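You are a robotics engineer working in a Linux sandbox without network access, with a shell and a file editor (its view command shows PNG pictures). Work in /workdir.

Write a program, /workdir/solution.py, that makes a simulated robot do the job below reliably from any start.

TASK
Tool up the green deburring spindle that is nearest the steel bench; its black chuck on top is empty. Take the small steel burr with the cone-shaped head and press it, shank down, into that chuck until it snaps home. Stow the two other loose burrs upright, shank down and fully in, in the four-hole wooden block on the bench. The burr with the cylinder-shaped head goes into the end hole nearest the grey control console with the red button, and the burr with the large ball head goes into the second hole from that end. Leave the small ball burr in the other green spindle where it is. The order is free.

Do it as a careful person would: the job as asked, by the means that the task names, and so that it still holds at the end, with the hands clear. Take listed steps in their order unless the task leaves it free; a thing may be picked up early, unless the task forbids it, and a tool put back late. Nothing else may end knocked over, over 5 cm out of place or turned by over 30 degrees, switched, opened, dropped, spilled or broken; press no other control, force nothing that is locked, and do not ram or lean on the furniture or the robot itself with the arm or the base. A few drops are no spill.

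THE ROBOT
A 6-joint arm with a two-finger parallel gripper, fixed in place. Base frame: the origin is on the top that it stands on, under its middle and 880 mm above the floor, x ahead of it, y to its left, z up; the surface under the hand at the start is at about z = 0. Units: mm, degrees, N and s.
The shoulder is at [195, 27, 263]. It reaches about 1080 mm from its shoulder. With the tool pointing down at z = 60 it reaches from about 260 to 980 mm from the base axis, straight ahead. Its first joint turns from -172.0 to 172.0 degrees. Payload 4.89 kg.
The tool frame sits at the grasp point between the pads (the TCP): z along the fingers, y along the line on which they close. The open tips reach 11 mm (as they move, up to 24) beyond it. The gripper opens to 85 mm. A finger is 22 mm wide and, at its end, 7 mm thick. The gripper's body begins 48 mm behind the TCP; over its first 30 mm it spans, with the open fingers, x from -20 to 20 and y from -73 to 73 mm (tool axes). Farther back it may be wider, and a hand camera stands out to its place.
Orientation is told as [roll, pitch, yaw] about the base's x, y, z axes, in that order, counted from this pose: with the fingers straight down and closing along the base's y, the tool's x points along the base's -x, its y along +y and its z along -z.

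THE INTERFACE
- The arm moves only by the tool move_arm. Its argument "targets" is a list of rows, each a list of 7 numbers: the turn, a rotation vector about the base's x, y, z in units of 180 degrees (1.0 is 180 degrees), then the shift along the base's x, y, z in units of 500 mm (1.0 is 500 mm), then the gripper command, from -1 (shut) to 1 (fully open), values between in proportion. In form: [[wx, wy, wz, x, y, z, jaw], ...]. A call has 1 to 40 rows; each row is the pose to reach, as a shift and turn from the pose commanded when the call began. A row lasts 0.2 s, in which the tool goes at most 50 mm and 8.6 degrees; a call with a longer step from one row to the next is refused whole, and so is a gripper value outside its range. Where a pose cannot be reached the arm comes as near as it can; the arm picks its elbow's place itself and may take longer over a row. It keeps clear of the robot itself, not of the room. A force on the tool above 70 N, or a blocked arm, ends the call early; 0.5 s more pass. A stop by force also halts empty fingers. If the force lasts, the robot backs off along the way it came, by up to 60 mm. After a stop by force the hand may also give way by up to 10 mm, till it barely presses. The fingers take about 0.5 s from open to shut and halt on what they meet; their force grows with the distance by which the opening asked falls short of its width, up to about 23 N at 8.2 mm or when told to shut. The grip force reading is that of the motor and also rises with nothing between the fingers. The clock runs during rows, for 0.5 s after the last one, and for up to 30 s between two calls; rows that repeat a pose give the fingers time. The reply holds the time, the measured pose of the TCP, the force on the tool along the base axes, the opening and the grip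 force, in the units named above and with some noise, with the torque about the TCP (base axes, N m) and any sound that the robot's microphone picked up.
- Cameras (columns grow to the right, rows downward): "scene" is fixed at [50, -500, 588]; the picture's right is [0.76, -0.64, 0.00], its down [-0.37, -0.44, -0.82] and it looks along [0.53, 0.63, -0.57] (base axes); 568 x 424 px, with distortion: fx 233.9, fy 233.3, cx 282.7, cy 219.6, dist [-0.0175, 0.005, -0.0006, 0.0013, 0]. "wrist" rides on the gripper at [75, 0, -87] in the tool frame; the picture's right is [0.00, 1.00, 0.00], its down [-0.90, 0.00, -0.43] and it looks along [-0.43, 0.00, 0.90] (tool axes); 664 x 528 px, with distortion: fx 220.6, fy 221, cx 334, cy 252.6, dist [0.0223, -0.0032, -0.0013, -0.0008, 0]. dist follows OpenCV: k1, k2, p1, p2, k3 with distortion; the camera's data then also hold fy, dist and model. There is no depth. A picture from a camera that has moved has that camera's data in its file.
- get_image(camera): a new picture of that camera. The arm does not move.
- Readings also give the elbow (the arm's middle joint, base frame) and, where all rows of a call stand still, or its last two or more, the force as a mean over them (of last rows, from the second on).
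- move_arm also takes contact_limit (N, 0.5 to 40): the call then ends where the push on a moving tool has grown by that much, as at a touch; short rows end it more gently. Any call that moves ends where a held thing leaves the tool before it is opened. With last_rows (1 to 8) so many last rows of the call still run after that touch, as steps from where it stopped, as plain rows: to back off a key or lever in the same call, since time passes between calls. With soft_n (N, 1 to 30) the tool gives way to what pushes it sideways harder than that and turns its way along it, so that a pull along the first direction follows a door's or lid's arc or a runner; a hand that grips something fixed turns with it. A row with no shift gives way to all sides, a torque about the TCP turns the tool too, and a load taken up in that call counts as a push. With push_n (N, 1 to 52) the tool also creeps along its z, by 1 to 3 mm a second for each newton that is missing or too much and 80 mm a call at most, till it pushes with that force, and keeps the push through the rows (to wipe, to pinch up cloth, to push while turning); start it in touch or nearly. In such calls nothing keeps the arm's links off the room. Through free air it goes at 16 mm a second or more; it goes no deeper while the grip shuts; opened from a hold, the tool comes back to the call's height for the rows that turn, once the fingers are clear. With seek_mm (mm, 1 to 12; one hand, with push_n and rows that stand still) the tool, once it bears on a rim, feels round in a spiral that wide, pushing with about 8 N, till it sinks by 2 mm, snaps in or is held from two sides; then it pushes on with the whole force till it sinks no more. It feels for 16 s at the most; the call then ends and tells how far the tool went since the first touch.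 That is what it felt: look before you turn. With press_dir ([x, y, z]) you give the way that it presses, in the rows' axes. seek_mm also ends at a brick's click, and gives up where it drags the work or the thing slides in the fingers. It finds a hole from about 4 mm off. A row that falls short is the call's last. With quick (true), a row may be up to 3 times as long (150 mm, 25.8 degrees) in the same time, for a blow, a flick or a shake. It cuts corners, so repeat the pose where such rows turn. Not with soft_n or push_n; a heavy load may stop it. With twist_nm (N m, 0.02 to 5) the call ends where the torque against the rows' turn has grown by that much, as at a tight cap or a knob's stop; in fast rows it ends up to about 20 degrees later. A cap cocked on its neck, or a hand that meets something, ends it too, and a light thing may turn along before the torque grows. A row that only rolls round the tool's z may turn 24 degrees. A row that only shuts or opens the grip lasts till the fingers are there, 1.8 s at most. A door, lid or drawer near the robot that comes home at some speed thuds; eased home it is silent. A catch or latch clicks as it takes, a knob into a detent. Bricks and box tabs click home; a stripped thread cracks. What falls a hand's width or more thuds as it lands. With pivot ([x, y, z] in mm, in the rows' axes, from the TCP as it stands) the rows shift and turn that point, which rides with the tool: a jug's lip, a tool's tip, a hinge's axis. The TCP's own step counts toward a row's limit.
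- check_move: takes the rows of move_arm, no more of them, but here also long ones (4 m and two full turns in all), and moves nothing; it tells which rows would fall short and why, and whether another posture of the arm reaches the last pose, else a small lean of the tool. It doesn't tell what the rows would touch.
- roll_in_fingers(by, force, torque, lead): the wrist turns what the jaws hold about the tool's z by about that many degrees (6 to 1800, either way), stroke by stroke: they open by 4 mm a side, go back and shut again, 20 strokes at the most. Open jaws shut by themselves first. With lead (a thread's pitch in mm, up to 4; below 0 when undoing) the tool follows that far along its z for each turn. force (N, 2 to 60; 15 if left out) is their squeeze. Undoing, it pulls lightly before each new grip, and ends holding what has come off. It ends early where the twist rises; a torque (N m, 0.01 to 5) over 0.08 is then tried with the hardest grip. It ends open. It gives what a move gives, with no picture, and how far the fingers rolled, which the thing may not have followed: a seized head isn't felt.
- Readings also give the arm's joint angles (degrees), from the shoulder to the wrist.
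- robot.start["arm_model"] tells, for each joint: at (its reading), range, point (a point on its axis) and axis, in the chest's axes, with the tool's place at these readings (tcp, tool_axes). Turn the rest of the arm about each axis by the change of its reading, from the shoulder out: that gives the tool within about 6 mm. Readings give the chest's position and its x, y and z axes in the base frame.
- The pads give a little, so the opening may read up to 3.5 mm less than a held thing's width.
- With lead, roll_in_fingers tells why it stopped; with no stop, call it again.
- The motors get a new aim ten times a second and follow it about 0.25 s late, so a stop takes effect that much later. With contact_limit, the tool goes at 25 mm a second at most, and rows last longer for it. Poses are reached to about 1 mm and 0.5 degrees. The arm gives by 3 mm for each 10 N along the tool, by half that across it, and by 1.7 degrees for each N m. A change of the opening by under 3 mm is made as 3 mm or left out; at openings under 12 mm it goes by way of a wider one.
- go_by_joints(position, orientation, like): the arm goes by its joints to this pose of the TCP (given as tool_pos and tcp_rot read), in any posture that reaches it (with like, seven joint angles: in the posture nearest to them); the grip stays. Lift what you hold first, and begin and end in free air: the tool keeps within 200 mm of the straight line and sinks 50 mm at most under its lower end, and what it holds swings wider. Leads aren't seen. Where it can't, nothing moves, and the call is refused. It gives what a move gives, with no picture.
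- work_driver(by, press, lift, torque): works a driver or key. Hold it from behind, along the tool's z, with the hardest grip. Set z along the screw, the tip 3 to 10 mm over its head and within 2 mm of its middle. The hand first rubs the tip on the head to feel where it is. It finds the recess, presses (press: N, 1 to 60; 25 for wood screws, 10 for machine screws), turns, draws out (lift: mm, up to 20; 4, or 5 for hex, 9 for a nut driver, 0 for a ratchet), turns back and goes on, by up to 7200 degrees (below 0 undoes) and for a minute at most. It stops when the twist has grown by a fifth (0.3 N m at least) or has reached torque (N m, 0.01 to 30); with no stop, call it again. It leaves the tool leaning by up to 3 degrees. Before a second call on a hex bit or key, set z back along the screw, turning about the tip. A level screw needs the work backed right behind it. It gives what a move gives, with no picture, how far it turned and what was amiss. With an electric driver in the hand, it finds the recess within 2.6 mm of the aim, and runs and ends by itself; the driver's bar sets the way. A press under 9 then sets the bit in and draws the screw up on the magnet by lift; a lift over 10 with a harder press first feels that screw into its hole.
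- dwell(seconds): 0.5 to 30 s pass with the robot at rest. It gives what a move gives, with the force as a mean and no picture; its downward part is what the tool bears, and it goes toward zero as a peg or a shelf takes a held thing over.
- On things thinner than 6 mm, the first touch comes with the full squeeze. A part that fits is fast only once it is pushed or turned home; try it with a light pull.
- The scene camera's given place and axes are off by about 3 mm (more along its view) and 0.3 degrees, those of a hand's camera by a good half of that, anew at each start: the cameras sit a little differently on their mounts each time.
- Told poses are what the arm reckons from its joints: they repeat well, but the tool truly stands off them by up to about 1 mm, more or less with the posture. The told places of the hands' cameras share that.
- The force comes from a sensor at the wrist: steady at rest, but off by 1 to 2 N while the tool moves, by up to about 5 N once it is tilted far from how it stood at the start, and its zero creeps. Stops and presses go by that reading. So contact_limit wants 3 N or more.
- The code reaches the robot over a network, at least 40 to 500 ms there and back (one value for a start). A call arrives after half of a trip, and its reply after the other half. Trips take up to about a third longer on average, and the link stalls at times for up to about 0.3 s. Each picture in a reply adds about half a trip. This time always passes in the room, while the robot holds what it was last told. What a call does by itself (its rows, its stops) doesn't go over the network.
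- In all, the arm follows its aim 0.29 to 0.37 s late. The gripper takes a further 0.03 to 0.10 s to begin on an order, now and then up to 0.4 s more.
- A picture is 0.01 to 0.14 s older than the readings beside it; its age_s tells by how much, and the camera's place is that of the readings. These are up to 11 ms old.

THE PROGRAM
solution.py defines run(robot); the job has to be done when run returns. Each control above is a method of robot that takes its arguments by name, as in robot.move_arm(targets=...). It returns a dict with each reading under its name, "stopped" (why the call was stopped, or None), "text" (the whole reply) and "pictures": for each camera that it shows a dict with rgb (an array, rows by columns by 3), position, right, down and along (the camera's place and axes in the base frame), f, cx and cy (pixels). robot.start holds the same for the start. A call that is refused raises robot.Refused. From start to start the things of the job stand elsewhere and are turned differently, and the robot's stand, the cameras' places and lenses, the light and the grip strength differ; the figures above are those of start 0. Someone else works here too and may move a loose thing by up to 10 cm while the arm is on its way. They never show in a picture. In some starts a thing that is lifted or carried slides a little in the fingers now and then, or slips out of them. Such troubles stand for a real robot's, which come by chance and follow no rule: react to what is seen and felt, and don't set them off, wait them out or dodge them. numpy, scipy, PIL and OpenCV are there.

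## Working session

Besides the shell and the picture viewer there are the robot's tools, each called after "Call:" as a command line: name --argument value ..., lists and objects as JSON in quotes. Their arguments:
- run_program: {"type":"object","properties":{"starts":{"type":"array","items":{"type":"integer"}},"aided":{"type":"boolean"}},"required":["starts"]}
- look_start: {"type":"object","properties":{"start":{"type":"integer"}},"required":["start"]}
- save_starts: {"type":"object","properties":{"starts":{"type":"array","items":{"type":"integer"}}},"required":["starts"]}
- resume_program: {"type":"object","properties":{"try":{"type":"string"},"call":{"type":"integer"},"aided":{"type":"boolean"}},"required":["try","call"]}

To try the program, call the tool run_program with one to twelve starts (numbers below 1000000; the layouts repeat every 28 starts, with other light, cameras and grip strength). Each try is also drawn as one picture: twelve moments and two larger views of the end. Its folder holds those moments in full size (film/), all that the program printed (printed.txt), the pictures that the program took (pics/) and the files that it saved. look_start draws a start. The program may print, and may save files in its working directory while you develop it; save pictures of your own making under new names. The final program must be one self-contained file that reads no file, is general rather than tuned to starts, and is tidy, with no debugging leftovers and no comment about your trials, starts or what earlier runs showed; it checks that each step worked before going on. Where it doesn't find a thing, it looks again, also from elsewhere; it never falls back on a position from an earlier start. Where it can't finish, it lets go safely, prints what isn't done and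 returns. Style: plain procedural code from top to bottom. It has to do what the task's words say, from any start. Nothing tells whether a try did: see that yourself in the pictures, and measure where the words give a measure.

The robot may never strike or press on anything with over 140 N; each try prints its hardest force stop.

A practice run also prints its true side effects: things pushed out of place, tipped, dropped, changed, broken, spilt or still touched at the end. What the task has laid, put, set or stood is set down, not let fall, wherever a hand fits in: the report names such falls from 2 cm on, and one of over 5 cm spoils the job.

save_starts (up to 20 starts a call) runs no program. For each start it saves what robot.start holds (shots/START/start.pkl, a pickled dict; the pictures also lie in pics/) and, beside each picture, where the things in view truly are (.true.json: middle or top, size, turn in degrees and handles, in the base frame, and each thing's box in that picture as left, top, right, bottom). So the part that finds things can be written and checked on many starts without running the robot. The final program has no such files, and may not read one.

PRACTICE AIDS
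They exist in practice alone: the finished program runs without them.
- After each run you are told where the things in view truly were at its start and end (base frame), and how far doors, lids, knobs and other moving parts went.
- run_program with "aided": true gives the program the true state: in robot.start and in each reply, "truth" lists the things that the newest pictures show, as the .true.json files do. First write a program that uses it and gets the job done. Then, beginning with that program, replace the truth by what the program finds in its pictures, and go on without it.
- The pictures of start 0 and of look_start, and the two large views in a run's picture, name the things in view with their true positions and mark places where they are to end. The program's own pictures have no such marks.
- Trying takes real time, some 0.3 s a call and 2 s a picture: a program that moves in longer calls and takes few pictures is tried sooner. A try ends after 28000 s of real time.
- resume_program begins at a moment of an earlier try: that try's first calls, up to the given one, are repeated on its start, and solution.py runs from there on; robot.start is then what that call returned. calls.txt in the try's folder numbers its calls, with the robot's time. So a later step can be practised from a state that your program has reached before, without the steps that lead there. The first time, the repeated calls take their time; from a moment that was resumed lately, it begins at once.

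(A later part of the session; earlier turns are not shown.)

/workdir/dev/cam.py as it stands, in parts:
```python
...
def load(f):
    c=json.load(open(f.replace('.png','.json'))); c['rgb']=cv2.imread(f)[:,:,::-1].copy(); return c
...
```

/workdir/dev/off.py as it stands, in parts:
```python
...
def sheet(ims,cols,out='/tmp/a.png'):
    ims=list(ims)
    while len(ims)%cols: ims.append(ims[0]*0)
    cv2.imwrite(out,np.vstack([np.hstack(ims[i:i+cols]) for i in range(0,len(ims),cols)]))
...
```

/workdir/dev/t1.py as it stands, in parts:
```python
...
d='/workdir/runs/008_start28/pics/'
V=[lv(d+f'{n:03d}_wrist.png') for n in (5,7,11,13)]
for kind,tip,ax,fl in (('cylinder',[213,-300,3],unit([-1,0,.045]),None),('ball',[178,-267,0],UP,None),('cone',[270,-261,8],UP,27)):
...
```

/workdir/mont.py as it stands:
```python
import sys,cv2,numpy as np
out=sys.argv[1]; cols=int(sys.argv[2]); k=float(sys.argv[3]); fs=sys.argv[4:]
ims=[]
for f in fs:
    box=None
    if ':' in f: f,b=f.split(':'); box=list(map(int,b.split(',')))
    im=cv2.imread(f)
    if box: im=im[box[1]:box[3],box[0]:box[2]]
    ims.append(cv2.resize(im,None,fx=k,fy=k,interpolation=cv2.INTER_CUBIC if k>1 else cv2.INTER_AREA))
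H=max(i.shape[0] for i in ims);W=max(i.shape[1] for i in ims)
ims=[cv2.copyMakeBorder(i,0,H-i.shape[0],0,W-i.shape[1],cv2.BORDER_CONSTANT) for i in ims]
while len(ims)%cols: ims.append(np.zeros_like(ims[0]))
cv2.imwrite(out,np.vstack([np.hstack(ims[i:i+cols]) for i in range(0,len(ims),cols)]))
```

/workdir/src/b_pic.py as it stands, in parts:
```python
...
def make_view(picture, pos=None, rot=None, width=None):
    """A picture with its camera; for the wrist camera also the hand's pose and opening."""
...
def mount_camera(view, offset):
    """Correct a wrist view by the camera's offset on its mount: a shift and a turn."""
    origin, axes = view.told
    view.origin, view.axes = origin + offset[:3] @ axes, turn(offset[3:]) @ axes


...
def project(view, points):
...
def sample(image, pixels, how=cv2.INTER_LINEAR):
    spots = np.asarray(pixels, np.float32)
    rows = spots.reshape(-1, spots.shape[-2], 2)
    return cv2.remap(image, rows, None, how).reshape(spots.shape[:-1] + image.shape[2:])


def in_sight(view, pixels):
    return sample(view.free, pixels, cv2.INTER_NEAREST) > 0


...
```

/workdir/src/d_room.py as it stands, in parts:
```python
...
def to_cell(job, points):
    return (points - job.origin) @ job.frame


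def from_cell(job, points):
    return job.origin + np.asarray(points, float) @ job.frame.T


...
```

Call:
run_program --starts '[1,7,16,23,27,21]' --aided true

```text
start 1: the program ran to its end; ended at 332 s after 91 calls; force stops 0; side effects: none; picture: runs/011_start1/film.png
truly, at the start (base frame, mm): near spindle chuck middle [334.0, 271.0, 273.0], turned to 0.0 degrees (shut 0.0, open 360.0); cylinder burr middle [346.0, -78.0, 4.0], turned -45.0 degrees; fourth burr hole top [452.0, -70.0, 8.0], turned -45.0 degrees; third burr hole top [426.0, -45.0, 8.0], turned -45.0 degrees; near spindle nose middle [334.0, 271.0, 204.0], turned to 0.0 degrees (shut -4.0, open 4.0); small ball burr middle [576.0, 527.0, 284.0], turned -45.0 degrees; far spindle chuck middle [576.0, 527.0, 267.0], turned to 0.0 degrees (shut 0.0, open 360.0); far spindle nose middle [576.0, 527.0, 201.0], turned to 0.0 degrees (shut -4.0, open 4.0)
truly, at the end (base frame, mm): near spindle chuck middle [334.0, 271.0, 273.0], turned to 0.0 degrees (shut 0.0, open 360.0); cylinder burr middle [346.0, -78.0, 4.0], turned -45.0 degrees; fourth burr hole top [452.0, -70.0, 8.0], turned -45.0 degrees; large ball burr middle [169.0, -292.0, 23.0], turned 96.0 degrees; third burr hole top [426.0, -45.0, 8.0], turned -45.0 degrees; green parts tray middle [470.0, -414.0, 20.0], turned -46.0 degrees; finished casting middle [573.0, -445.0, 27.0], turned -47.0 degrees
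truly, parts that move: near spindle chuck turns from 0 (shut) to 360 (open) degrees: 0 at the start, 0 to 0 on the way, 0 at the end; near spindle nose turns from -4 (shut) to 4 (open) degrees: 0 at the start, 0 to 0 on the way, 0 at the end; far spindle chuck turns from 0 (shut) to 360 (open) degrees: 0 at the start, 0 to 0 on the way, 0 at the end; far spindle nose turns from -4 (shut) to 4 (open) degrees: 0 at the start, 0 to 0 on the way, 0 at the end; console emergency stop button slides from 0 (shut) to 6 (open) mm: 0 at the start, 0 to 0 on the way, 0 at the end; near spindle switch turns from 0 (shut) to 80 (open) degrees: 0 at the start, 0 to 0 on the way, 0 at the end; far spindle switch turns from 0 (shut) to 80 (open) degrees: 0 at the start, 0 to 0 on the way, 0 at the end; near brush switch turns from 0 (shut) to 80 (open) degrees: 0 at the start, 0 to 0 on the way, 0 at the end
  sight 13 1.5s [('cyl', [-96.0, 15.0, 5.0], 0.82, 0.14, np.float64(1.4)), ('con', [-0.0, 54.0, 42.0], 0.78, 0.47, np.float64(1.7)), ('bal', [103.0, 42.0, 4.0], 0.41, 0.04, 0)]
  sight 19 0.7s []
  sight 24 0.4s [('con', [-0.0, 54.0, 42.0], 0.9, 0.55, 0), ('cyl', [-96.0, 15.0, 5.0], 0.73, 0.04, np.float64(1.0)), ('con', [-4.0, 55.0, 34.0], 0.55, 0.23, 0)]
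  sight 32 0.6s [('cyl', [-96.0, 15.0, 5.0], 0.71, 0.03, np.float64(0.9))]
  sight 38 0.3s [('bal', [103.0, 62.0, 5.0], 0.47, 0.08, 0), ('cyl', [-96.0, 15.0, 5.0], 0.46, 0.08, 0)]
  sight 46 0.4s [('cyl', [-95.0, 15.0, 6.0], 0.8, 0.15, 0)]
  sight 51 0.3s [('cyl', [-98.0, 14.0, 6.0], 0.74, 0.08, 0), ('con', [-20.0, 59.0, 5.0], 0.42, 0.01, 0), ('bal', [-16.0, -71.0, 5.0], 0.4, 0.02, 0)]
  sight 60 0.6s [('cyl', [-96.0, 14.0, 6.0], 0.78, 0.07, 0)]
  sight 64 0.5s [('con', [0.0, 54.0, 42.0], 0.91, 0.49, np.float64(1.2)), ('cyl', [-96.0, 15.0, 5.0], 0.86, 0.19, np.float64(1.2)), ('bal', [-18.0, 68.0, 5.0], 0.42, 0.07, 0), ('con', [-19.0, -40.0, 5.0], 0.41, 0.05, 0)]
  sight 70 0.6s [('cyl', [-96.0, 15.0, 5.0], 0.87, 0.16, np.float64(1.3)), ('con', [-0.0, 54.0, 42.0], 0.77, 0.42, np.float64(1.7))]
  sight 77 0.5s [('cyl', [-95.0, 15.0, 6.0], 0.71, 0.03, 0)]
  sight 83 0.3s [('bal', [-357.0, -11.0, 39.0], 0.85, 0.29, 0), ('cyl', [-96.0, 14.0, 6.0], 0.8, 0.11, 0), ('bal', [55.0, 111.0, 5.0], 0.43, 0.08, 0)]
  sight 91 0.6s [('bal', [-357.0, -11.0, 39.0], 0.86, 0.27, np.float64(1.3))]
cone [0.66 0.18 0.04]; cylinder [ 0.31 -0.27 -0.33]; ball [ 0.07 -0.15 -0.38]; 91 332.1

start 7: the program ran to its end; ended at 63 s after 20 calls; force stops 0; side effects: none; picture: runs/011_start7/film.png
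truly, at the start (base frame, mm): near spindle chuck middle [95.0, 378.0, 273.0], turned to 0.0 degrees (shut 0.0, open 360.0); cylinder burr middle [350.0, 139.0, 4.0], turned 0.0 degrees; fourth burr hole top [419.0, 220.0, 8.0], turned 0.0 degrees; large ball burr middle [439.0, -139.0, 23.0], turned 58.0 degrees; third burr hole top [383.0, 220.0, 8.0], turned 0.0 degrees; console emergency stop button middle [800.0, 250.0, 250.0], slid to 0.0 (shut 0.0, open 6.0); near spindle switch middle [515.0, 169.0, 110.0], turned to 0.0 degrees (shut 0.0, open 80.0); far spindle switch middle [590.0, 169.0, 110.0], turned to 0.0 degrees (shut 0.0, open 80.0); near brush switch middle [665.0, 169.0, 110.0], turned to 0.0 degrees (shut 0.0, open 80.0)
truly, at the end (base frame, mm): cylinder burr middle [350.0, 139.0, 4.0], turned 0.0 degrees; fourth burr hole top [419.0, 220.0, 8.0], turned 0.0 degrees; large ball burr middle [439.0, -139.0, 23.0], turned 58.0 degrees; third burr hole top [383.0, 220.0, 8.0], turned 0.0 degrees; green parts tray middle [675.0, -10.0, 20.0], turned -1.0 degrees; finished casting middle [770.0, 40.0, 27.0], turned -2.0 degrees; near brush switch middle [665.0, 169.0, 110.0], turned to 0.0 degrees (shut 0.0, open 80.0); far brush switch middle [740.0, 169.0, 110.0], turned to 0.0 degrees (shut 0.0, open 80.0)
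truly, parts that move: near spindle chuck turns from 0 (shut) to 360 (open) degrees: 0 at the start, 0 to 0 on the way, 0 at the end; console emergency stop button slides from 0 (shut) to 6 (open) mm: 0 at the start, 0 to 0 on the way, 0 at the end; near spindle switch turns from 0 (shut) to 80 (open) degrees: 0 at the start, 0 to 0 on the way, 0 at the end; far spindle switch turns from 0 (shut) to 80 (open) degrees: 0 at the start, 0 to 0 on the way, 0 at the end; near brush switch turns from 0 (shut) to 80 (open) degrees: 0 at the start, 0 to 0 on the way, 0 at the end; near spindle nose turns from -4 (shut) to 4 (open) degrees: 0 at the start, 0 to 0 on the way, 0 at the end; far brush switch turns from 0 (shut) to 80 (open) degrees: 0 at the start, 0 to 0 on the way, 0 at the end
  sight 13 1.4s [('bal', [-358.0, -74.0, 39.0], 0.96, 0.16, np.float64(0.4)), ('cyl', [-96.0, 15.0, 5.0], 0.87, 0.26, np.float64(1.4)), ('con', [-0.0, 54.0, 42.0], 0.84, 0.41, np.float64(1.7)), ('cyl', [104.0, 52.0, 5.0], 0.42, 0.1, 0)]
  sight 20 0.5s [('bal', [-360.0, -73.0, 39.0], 0.82, 0.26, np.float64(1.4)), ('bal', [-25.0, -70.0, 6.0], 0.42, 0.09, 0)]
cone [0.39 0.28 0.02]; cylinder [ 0.76  1.14 -0.02]; ball [ 0.03  0.04 -0.28]; 20 62.7

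start 16: the program ran to its end; ended at 38 s after 13 calls; force stops 0; side effects: none; picture: runs/011_start16/film.png
truly, at the start (base frame, mm): near spindle chuck middle [428.0, 6.0, 273.0], turned to 0.0 degrees (shut 0.0, open 360.0); cylinder burr middle [189.0, -250.0, 4.0], turned -90.0 degrees; fourth burr hole top [270.0, -319.0, 8.0], turned -90.0 degrees; large ball burr middle [365.0, -320.0, 23.0], turned -180.0 degrees; third burr hole top [270.0, -283.0, 8.0], turned -90.0 degrees; near spindle nose middle [428.0, 6.0, 204.0], turned to 0.0 degrees (shut -4.0, open 4.0); small ball burr middle [780.0, 15.0, 284.0], turned -90.0 degrees; far spindle chuck middle [780.0, 15.0, 267.0], turned to 0.0 degrees (shut 0.0, open 360.0); far spindle nose middle [780.0, 15.0, 201.0], turned to 0.0 degrees (shut -4.0, open 4.0)
truly, at the end (base frame, mm): near spindle chuck middle [428.0, 6.0, 273.0], turned to 0.0 degrees (shut 0.0, open 360.0); cylinder burr middle [189.0, -250.0, 4.0], turned -90.0 degrees; fourth burr hole top [270.0, -319.0, 8.0], turned -90.0 degrees; large ball burr middle [365.0, -320.0, 23.0], turned -180.0 degrees; third burr hole top [270.0, -283.0, 8.0], turned -90.0 degrees; cone burr middle [270.0, -211.0, 33.0], turned -90.0 degrees; near spindle switch middle [219.0, -415.0, 110.0], turned to 0.0 degrees (shut 0.0, open 80.0); far spindle switch middle [219.0, -490.0, 110.0], turned to 0.0 degrees (shut 0.0, open 80.0); near brush switch middle [219.0, -565.0, 110.0], turned to 0.0 degrees (shut 0.0, open 80.0); near spindle nose middle [428.0, 6.0, 204.0], turned to 0.0 degrees (shut -4.0, open 4.0); green parts tray middle [40.0, -575.0, 20.0], turned -91.0 degrees; far spindle air hose middle [573.0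, -54.0, -93.0]; float air hose middle [575.0, -51.0, -102.0]
truly, parts that move: near spindle chuck turns from 0 (shut) to 360 (open) degrees: 0 at the start, 0 to 0 on the way, 0 at the end; near spindle nose turns from -4 (shut) to 4 (open) degrees: 0 at the start, 0 to 0 on the way, 0 at the end; far spindle chuck turns from 0 (shut) to 360 (open) degrees: 0 at the start, 0 to 0 on the way, 0 at the end; far spindle nose turns from -4 (shut) to 4 (open) degrees: 0 at the start, 0 to 0 on the way, 0 at the end; near spindle switch turns from 0 (shut) to 80 (open) degrees: 0 at the start, 0 to 0 on the way, 0 at the end; far spindle switch turns from 0 (shut) to 80 (open) degrees: 0 at the start, 0 to 0 on the way, 0 at the end; near brush switch turns from 0 (shut) to 80 (open) degrees: 0 at the start, 0 to 0 on the way, 0 at the end; console emergency stop button slides from 0 (shut) to 6 (open) mm: 0 at the start, 0 to 0 on the way, 0 at the end
  sight 13 1.4s [('bal', [95.0, -55.0, 39.0], 0.86, 0.12, np.float64(1.1)), ('cyl', [-96.0, 15.0, 5.0], 0.86, 0.16, np.float64(1.4)), ('con', [0.0, 54.0, 42.0], 0.83, 0.41, np.float64(1.7))]
cone [-0.16 -0.14 -0.07]; cylinder [ 0.78 -0.02  0.01]; ball [-0.35 -0.18 -0.26]; 13 37.6

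start 23: the program ran to its end; ended at 51 s after 17 calls; force stops 0; side effects: none; picture: runs/011_start23/film.png
truly, at the start (base frame, mm): near spindle chuck middle [378.0, -94.0, 273.0], turned to 0.0 degrees (shut 0.0, open 360.0); cylinder burr middle [139.0, -350.0, 4.0], turned -90.0 degrees; fourth burr hole top [220.0, -419.0, 8.0], turned -90.0 degrees; large ball burr middle [138.0, -556.0, 23.0], turned 175.0 degrees; third burr hole top [220.0, -383.0, 8.0], turned -90.0 degrees; console emergency stop button middle [250.0, -800.0, 250.0], slid to 0.0 (shut 0.0, open 6.0); near spindle switch middle [169.0, -515.0, 110.0], turned to 0.0 degrees (shut 0.0, open 80.0); far spindle switch middle [169.0, -590.0, 110.0], turned to 0.0 degrees (shut 0.0, open 80.0); near brush switch middle [169.0, -665.0, 110.0], turned to 0.0 degrees (shut 0.0, open 80.0); far brush switch middle [169.0, -740.0, 110.0], turned to 0.0 degrees (shut 0.0, open 80.0)
truly, at the end (base frame, mm): near spindle chuck middle [378.0, -94.0, 273.0], turned to 0.0 degrees (shut 0.0, open 360.0); cylinder burr middle [139.0, -350.0, 4.0], turned -90.0 degrees; fourth burr hole top [220.0, -419.0, 8.0], turned -90.0 degrees; large ball burr middle [138.0, -556.0, 23.0], turned 175.0 degrees; third burr hole top [220.0, -383.0, 8.0], turned -90.0 degrees; cone burr middle [220.0, -311.0, 33.0], turned -90.0 degrees; near spindle switch middle [169.0, -515.0, 110.0], turned to 0.0 degrees (shut 0.0, open 80.0); far spindle switch middle [169.0, -590.0, 110.0], turned to 0.0 degrees (shut 0.0, open 80.0); near brush switch middle [169.0, -665.0, 110.0], turned to 0.0 degrees (shut 0.0, open 80.0); green parts tray middle [-10.0, -675.0, 20.0], turned -91.0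 degrees; near spindle nose middle [378.0, -94.0, 204.0], turned to 0.0 degrees (shut -4.0, open 4.0)
truly, parts that move: near spindle chuck turns from 0 (shut) to 360 (open) degrees: 0 at the start, 0 to 0 on the way, 0 at the end; console emergency stop button slides from 0 (shut) to 6 (open) mm: 0 at the start, 0 to 0 on the way, 0 at the end; near spindle switch turns from 0 (shut) to 80 (open) degrees: 0 at the start, 0 to 0 on the way, 0 at the end; far spindle switch turns from 0 (shut) to 80 (open) degrees: 0 at the start, 0 to 0 on the way, 0 at the end; near brush switch turns from 0 (shut) to 80 (open) degrees: 0 at the start, 0 to 0 on the way, 0 at the end; far brush switch turns from 0 (shut) to 80 (open) degrees: 0 at the start, 0 to 0 on the way, 0 at the end; near spindle nose turns from -4 (shut) to 4 (open) degrees: 0 at the start, 0 to 0 on the way, 0 at the end
  sight 13 1.3s [('con', [-0.0, 54.0, 42.0], 0.82, 0.47, np.float64(1.7)), ('cyl', [-96.0, 15.0, 5.0], 0.8, 0.22, np.float64(1.4))]
  sight 17 0.5s [('cyl', [-96.0, 14.0, 6.0], 0.83, 0.15, np.float64(1.1)), ('bal', [-82.0, -191.0, 40.0], 0.79, 0.25, np.float64(1.3)), ('bal', [-56.0, -240.0, 6.0], 0.65, 0.05, 0)]
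cone [-0.14 -0.07  0.09]; cylinder [0.69 0.12 0.36]; ball [-0.67  0.13  0.11]; 17 50.3

start 27: the program ran to its end; ended at 498 s after 138 calls; force stops 0; side effects: none; picture: runs/011_start27/film.png
truly, at the start (base frame, mm): near spindle chuck middle [428.0, -45.0, 273.0], turned to 0.0 degrees (shut 0.0, open 360.0); cylinder burr middle [189.0, -300.0, 4.0], turned -90.0 degrees; fourth burr hole top [270.0, -369.0, 8.0], turned -90.0 degrees; large ball burr middle [218.0, -522.0, 23.0], turned -22.0 degrees; third burr hole top [270.0, -333.0, 8.0], turned -90.0 degrees; far spindle switch middle [219.0, -540.0, 110.0], turned to 0.0 degrees (shut 0.0, open 80.0); near spindle switch middle [219.0, -465.0, 110.0], turned to 0.0 degrees (shut 0.0, open 80.0); near brush switch middle [219.0, -615.0, 110.0], turned to 0.0 degrees (shut 0.0, open 80.0); console emergency stop button middle [300.0, -750.0, 250.0], slid to 0.0 (shut 0.0, open 6.0); far brush switch middle [219.0, -690.0, 110.0], turned to 0.0 degrees (shut 0.0, open 80.0); green parts tray middle [40.0, -625.0, 20.0], turned -91.0 degrees
truly, at the end (base frame, mm): cylinder burr middle [189.0, -300.0, 4.0], turned -90.0 degrees; fourth burr hole top [270.0, -369.0, 8.0], turned -90.0 degrees; large ball burr middle [218.0, -522.0, 23.0], turned -22.0 degrees; third burr hole top [270.0, -333.0, 8.0], turned -90.0 degrees; finished casting middle [90.0, -720.0, 27.0], turned -92.0 degrees; index button middle [225.0, -780.0, 46.0], slid to -0.0 (shut 0.0, open 4.0); green parts tray middle [40.0, -625.0, 20.0], turned -91.0 degrees; console emergency stop button middle [300.0, -750.0, 250.0], slid to 0.0 (shut 0.0, open 6.0); far spindle switch middle [219.0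, -540.0, 110.0], turned to 0.0 degrees (shut 0.0, open 80.0); near spindle switch middle [219.0, -465.0, 110.0], turned to 0.0 degrees (shut 0.0, open 80.0)
truly, parts that move: near spindle chuck turns from 0 (shut) to 360 (open) degrees: 0 at the start, 0 to 0 on the way, 0 at the end; far spindle switch turns from 0 (shut) to 80 (open) degrees: 0 at the start, 0 to 0 on the way, 0 at the end; near spindle switch turns from 0 (shut) to 80 (open) degrees: 0 at the start, 0 to 0 on the way, 0 at the end; near brush switch turns from 0 (shut) to 80 (open) degrees: 0 at the start, 0 to 0 on the way, 0 at the end; console emergency stop button slides from 0 (shut) to 6 (open) mm: 0 at the start, 0 to 0 on the way, 0 at the end; far brush switch turns from 0 (shut) to 80 (open) degrees: 0 at the start, 0 to 0 on the way, 0 at the end; near spindle nose turns from -4 (shut) to 4 (open) degrees: 0 at the start, 0 to 0 on the way, 0 at the end; reset button slides from 0 (shut) to 4 (open) mm: -0 at the start, -0 to -0 on the way, -0 at the end
07, 0)]
  sight 33 0.7s [('con', [-0.0, 54.0, 42.0], 0.86, 0.49, np.float64(1.6)), ('cyl', [-96.0, 15.0, 5.0], 0.46, 0.08, 0)]
  sight 41 0.5s [('con', [-0.0, 54.0, 42.0], 0.82, 0.51, np.float64(1.4)), ('con', [-60.0, 15.0, 5.0], 0.45, 0.09, 0), ('bal', [105.0, 61.0, 6.0], 0.44, 0.02, 0)]
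  sight 48 0.6s [('cyl', [-96.0, 15.0, 5.0], 0.85, 0.19, np.float64(1.1))]
  sight 52 0.2s []
  sight 56 0.4s [('cyl', [-97.0, 14.0, 6.0], 0.88, 0.17, np.float64(1.4))]
  sight 61 0.2s [('bal', [-51.0, -207.0, 39.0], 0.82, 0.23, 0)]
  sight 65 0.4s [('con', [0.0, 54.0, 42.0], 0.91, 0.42, 0), ('bal', [-51.0, -208.0, 39.0], 0.87, 0.22, np.float64(0.9)), ('con', [64.0, 103.0, 6.0], 0.6, 0.06, 0), ('con', [-22.0, -5.0, 5.0], 0.5, 0.0, 0)]
  sight 73 0.7s [('con', [-0.0, 54.0, 42.0], 0.88, 0.45, np.float64(1.6))]
  sight 77 0.4s [('con', [0.0, 54.0, 42.0], 0.88, 0.53, np.float64(1.6)), ('cyl', [-96.0, 15.0, 6.0], 0.82, 0.06, np.float64(1.0))]
  sight 81 0.5s [('cyl', [-96.0, 15.0, 5.0], 0.85, 0.16, np.float64(1.2)), ('con', [0.0, 54.0, 42.0], 0.85, 0.42, np.float64(1.7))]
  sight 86 0.5s []
  sight 90 0.6s [('cyl', [-97.0, 15.0, 5.0], 0.91, 0.09, np.float64(1.0)), ('bal', [-52.0, -208.0, 6.0], 0.56, 0.01, np.float64(0.9)), ('bal', [-107.0, -158.0, 6.0], 0.51, 0.07, np.float64(0.9))]
  sight 94 0.4s [('bal', [-52.0, -208.0, 40.0], 0.91, 0.25, np.float64(0.9)), ('con', [0.0, 54.0, 42.0], 0.89, 0.48, 0), ('bal', [-100.0, 15.0, 6.0], 0.64, 0.08, np.float64(0.9)), ('con', [50.0, 80.0, 5.0], 0.46, 0.08, 0), ('bal', [-20.0, -36.0, 6.0], 0.45, 0.01, 0)]
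  sight 100 0.7s [('bal', [-51.0, -208.0, 39.0], 0.93, 0.32, 0), ('con', [0.0, 54.0, 42.0], 0.87, 0.39, np.float64(1.6)), ('cyl', [-97.0, 16.0, 5.0], 0.56, 0.05, np.float64(1.2))]
  sight 105 0.5s [('bal', [-51.0, -208.0, 39.0], 0.97, 0.11, 0), ('cyl', [-97.0, 15.0, 5.0], 0.52, 0.1, np.float64(0.5)), ('con', [-17.0, 63.0, 5.0], 0.45, 0.0, 0)]
  sight 113 0.7s [('cyl', [-96.0, 15.0, 5.0], 0.87, 0.15, np.float64(1.0))]
  sight 117 0.4s [('cyl', [-96.0, 16.0, 6.0], 0.82, 0.1, 0), ('bal', [104.0, 44.0, 5.0], 0.7, 0.09, 0)]
  sight 124 0.6s [('con', [-0.0, 55.0, 42.0], 0.87, 0.46, 0), ('con', [-4.0, 62.0, 34.0], 0.5, 0.16, 0), ('con', [-59.0, 15.0, 5.0], 0.48, 0.18, 0)]
  sight 132 0.8s [('con', [-0.0, 54.0, 42.0], 0.88, 0.49, np.float64(1.4)), ('cyl', [-96.0, 15.0, 5.0], 0.86, 0.14, np.float64(0.9))]
  sight 138 0.2s [('bal', [-50.0, -207.0, 39.0], 0.87, 0.2, 0)]
cone [0.25 0.09 0.1 ]; cylinder None; ball [-26.52 223.5  -19.38]; 138 497.0

start 21: the program ran to its end; ended at 46 s after 17 calls; force stops 0; side effects: none; picture: runs/011_start21/film.png
truly, at the start (base frame, mm): near spindle chuck middle [428.0, -44.0, 273.0], turned to 0.0 degrees (shut 0.0, open 360.0); cylinder burr middle [189.0, -300.0, 4.0], turned -90.0 degrees; fourth burr hole top [270.0, -369.0, 8.0], turned -90.0 degrees; large ball burr middle [236.0, -323.0, 23.0], turned -159.0 degrees; third burr hole top [270.0, -333.0, 8.0], turned -90.0 degrees; far spindle switch middle [219.0, -540.0, 110.0], turned to 0.0 degrees (shut 0.0, open 80.0); near spindle switch middle [219.0, -465.0, 110.0], turned to 0.0 degrees (shut 0.0, open 80.0); near brush switch middle [219.0, -615.0, 110.0], turned to 0.0 degrees (shut 0.0, open 80.0); console emergency stop button middle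 [300.0, -750.0, 250.0], slid to 0.0 (shut 0.0, open 6.0); far brush switch middle [219.0, -690.0, 110.0], turned to 0.0 degrees (shut 0.0, open 80.0); reset button middle [225.0, -780.0, 108.0], slid to -0.0 (shut 0.0, open 4.0); green parts tray middle [40.0, -625.0, 20.0], turned -91.0 degrees
truly, at the end (base frame, mm): near spindle chuck middle [428.0, -44.0, 273.0], turned to 0.0 degrees (shut 0.0, open 360.0); cylinder burr middle [189.0, -300.0, 4.0], turned -90.0 degrees; fourth burr hole top [270.0, -369.0, 8.0], turned -90.0 degrees; large ball burr middle [236.0, -323.0, 23.0], turned -159.0 degrees; third burr hole top [270.0, -333.0, 8.0], turned -90.0 degrees; cone burr middle [270.0, -261.0, 33.0], turned -90.0 degrees; near spindle switch middle [219.0, -465.0, 110.0], turned to 0.0 degrees (shut 0.0, open 80.0); far spindle switch middle [219.0, -540.0, 110.0], turned to 0.0 degrees (shut 0.0, open 80.0); near brush switch middle [219.0, -615.0, 110.0], turned to 0.0 degrees (shut 0.0, open 80.0); near spindle nose middle [428.0, -44.0, 204.0], turned to 0.0 degrees (shut -4.0, open 4.0); green parts tray middle [40.0, -625.0, 20.0], turned -91.0 degrees; far spindle air hose middle [573.0, -104.0, -93.0]; float air hose middle [575.0, -101.0, -102.0]
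truly, parts that move: near spindle chuck turns from 0 (shut) to 360 (open) degrees: 0 at the start, 0 to 0 on the way, 0 at the end; far spindle switch turns from 0 (shut) to 80 (open) degrees: 0 at the start, 0 to 0 on the way, 0 at the end; near spindle switch turns from 0 (shut) to 80 (open) degrees: 0 at the start, 0 to 0 on the way, 0 at the end; near brush switch turns from 0 (shut) to 80 (open) degrees: 0 at the start, 0 to 0 on the way, 0 at the end; console emergency stop button slides from 0 (shut) to 6 (open) mm: 0 at the start, 0 to 0 on the way, 0 at the end; far brush switch turns from 0 (shut) to 80 (open) degrees: 0 at the start, 0 to 0 on the way, 0 at the end; reset button slides from 0 (shut) to 4 (open) mm: -0 at the start, -0 to -0 on the way, -0 at the end; near spindle nose turns from -4 (shut) to 4 (open) degrees: 0 at the start, 0 to 0 on the way, 0 at the end
  sight 17 1.8s [('con', [0.0, 54.0, 42.0], 0.84, 0.51, np.float64(1.7)), ('cyl', [-96.0, 15.0, 4.0], 0.78, 0.12, np.float64(1.4)), ('bal', [-34.0, -8.0, 39.0], 0.76, 0.2, np.float64(1.6)), ('cyl', [104.0, 46.0, 6.0], 0.4, 0.14, 0)]
cone [-0.01 -0.06 -0.07]; cylinder [ 0.57 -0.15 -0.52]; ball [-0.03 -0.03 -0.19]; 17 45.9
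```

```bash
cd /workdir; head -4 runs/011_start27/printed.txt; ls runs/011_start27/pics/*wrist.png | xargs -n1 basename | sed 's/_wrist.png//' | tr '\n' ' '; cd runs/011_start27/pics; python3 /workdir/mont.py /tmp/a.png 3 0.8 $(ls *wrist.png | sed -n 2,13p)
```

```text
  sight 13 1.5s [('con', [0.0, 54.0, 42.0], 0.79, 0.46, np.float64(1.7)), ('bal', [-95.0, 16.0, 5.0], 0.64, 0.07, np.float64(1.4))]
  sight 18 0.4s [('cyl', [-96.0, 15.0, 5.0], 0.84, 0.13, np.float64(1.1)), ('con', [-0.0, 54.0, 42.0], 0.8, 0.53, 0)]
  sight 23 0.4s [('cyl', [-96.0, 15.0, 5.0], 0.83, 0.17, np.float64(1.1)), ('con', [-0.0, 54.0, 42.0], 0.78, 0.51, 0)]
  sight 27 0.4s [('cyl', [-96.0, 14.0, 5.0], 0.93, 0.32, np.float64(1.0)), ('con', [0.0, 54.0, 42.0], 0.91, 0.49, 0), ('con', [59.0, 76.0, 5.0], 0.47, 0.07, 0)]
000 002 005 009 012 015 017 020 025 027 032 035 038 041 044 047 053 059 062 066 069 071 073 076 078 082 085 087 089 092 094 099 102 104 106 108 112 114 117 119 121 123 126 128 130 133 136 139 144 146 148 150 153 155 158 161 165 168 172 175 
```

View /tmp/a.png

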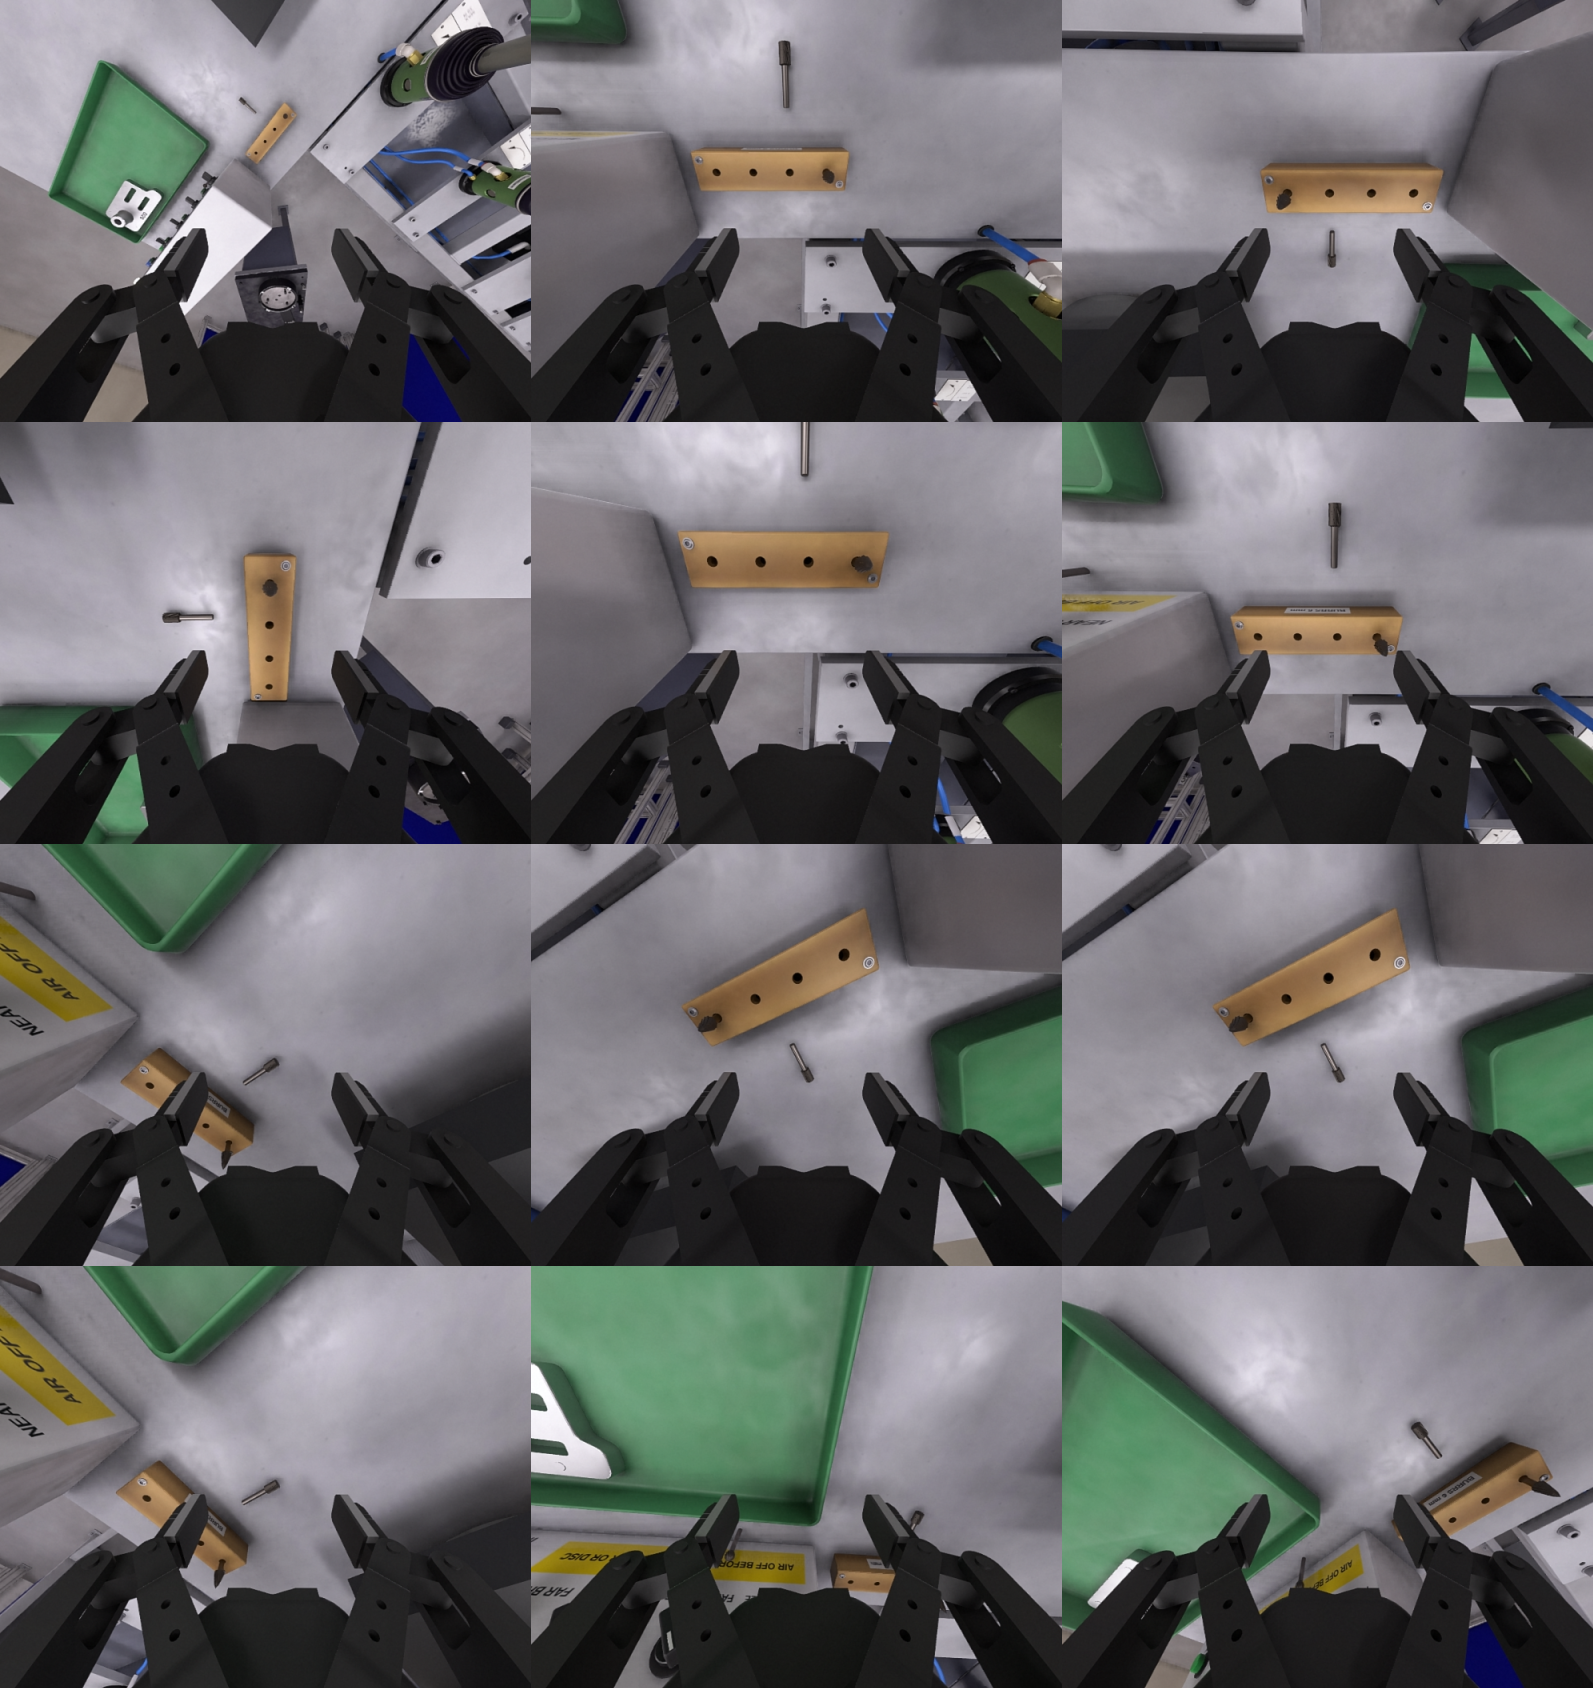

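```bash
cd /workdir; cat >> dev/off.py <<'E'
import pickle
def load_run(d):
    V=pickle.load(open(d+'/views.pkl','rb')); fs=sorted(glob.glob(d+'/pics/*wrist.png'),key=lambda f:int(os.path.basename(f).split('_')[0]))[1:]
    job=Record(**pickle.load(open(d+'/job.pkl','rb'))) if os.path.exists(d+'/job.pkl') else None
    out=[]
    for m,f in zip(V,fs):
        c=json.load(open(f.replace('.png','.json'))); c['rgb']=cv2.imread(f)[:,:,::-1].copy()
        v=make_view(c,m['pos'],m['rot'],m['width']); mount_camera(v,V[-1]['mount']); v.meta=m; v.file=f; out.append(v)
    return job,out
E
cd dev; python3 - <<'E'
from off import *
job,V=load_run('/workdir/runs/011_start27')
best=sorted(V,key=lambda v:-( (to_cell(job,v.origin)[0]<-150)*in_sight(v,project(v,from_cell(job,[[-36,y,z] for y in range(-520,-100,30) for z in (20,100,200)]))).mean()))[:3]
ims=[]
for v in best:
    y,z=np.meshgrid(np.arange(-60,-560,-.5),np.arange(260,-10,-.5))
    im=sample(v.rgb[:,:,::-1].copy(),project(v,from_cell(job,np.stack([y*0-36,y,z],-1))))
    for zz in range(0,250,50): cv2.putText(im,str(zz),(0,(260-zz)*2),0,.4,(0,0,255)); cv2.line(im,(0,(260-zz)*2),(1000,(260-zz)*2),(0,0,255))
    ims.append(im); print(v.file,to_cell(job,v.origin))
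sheet(ims[:2],1)
E
```

```text
/workdir/runs/011_start27/pics/136_wrist.png [-177.3  -254.36  328.06]
/workdir/runs/011_start27/pics/089_wrist.png [-228.53 -317.99  198.86]
/workdir/runs/011_start27/pics/172_wrist.png [-228.9  -357.77  178.56]
```

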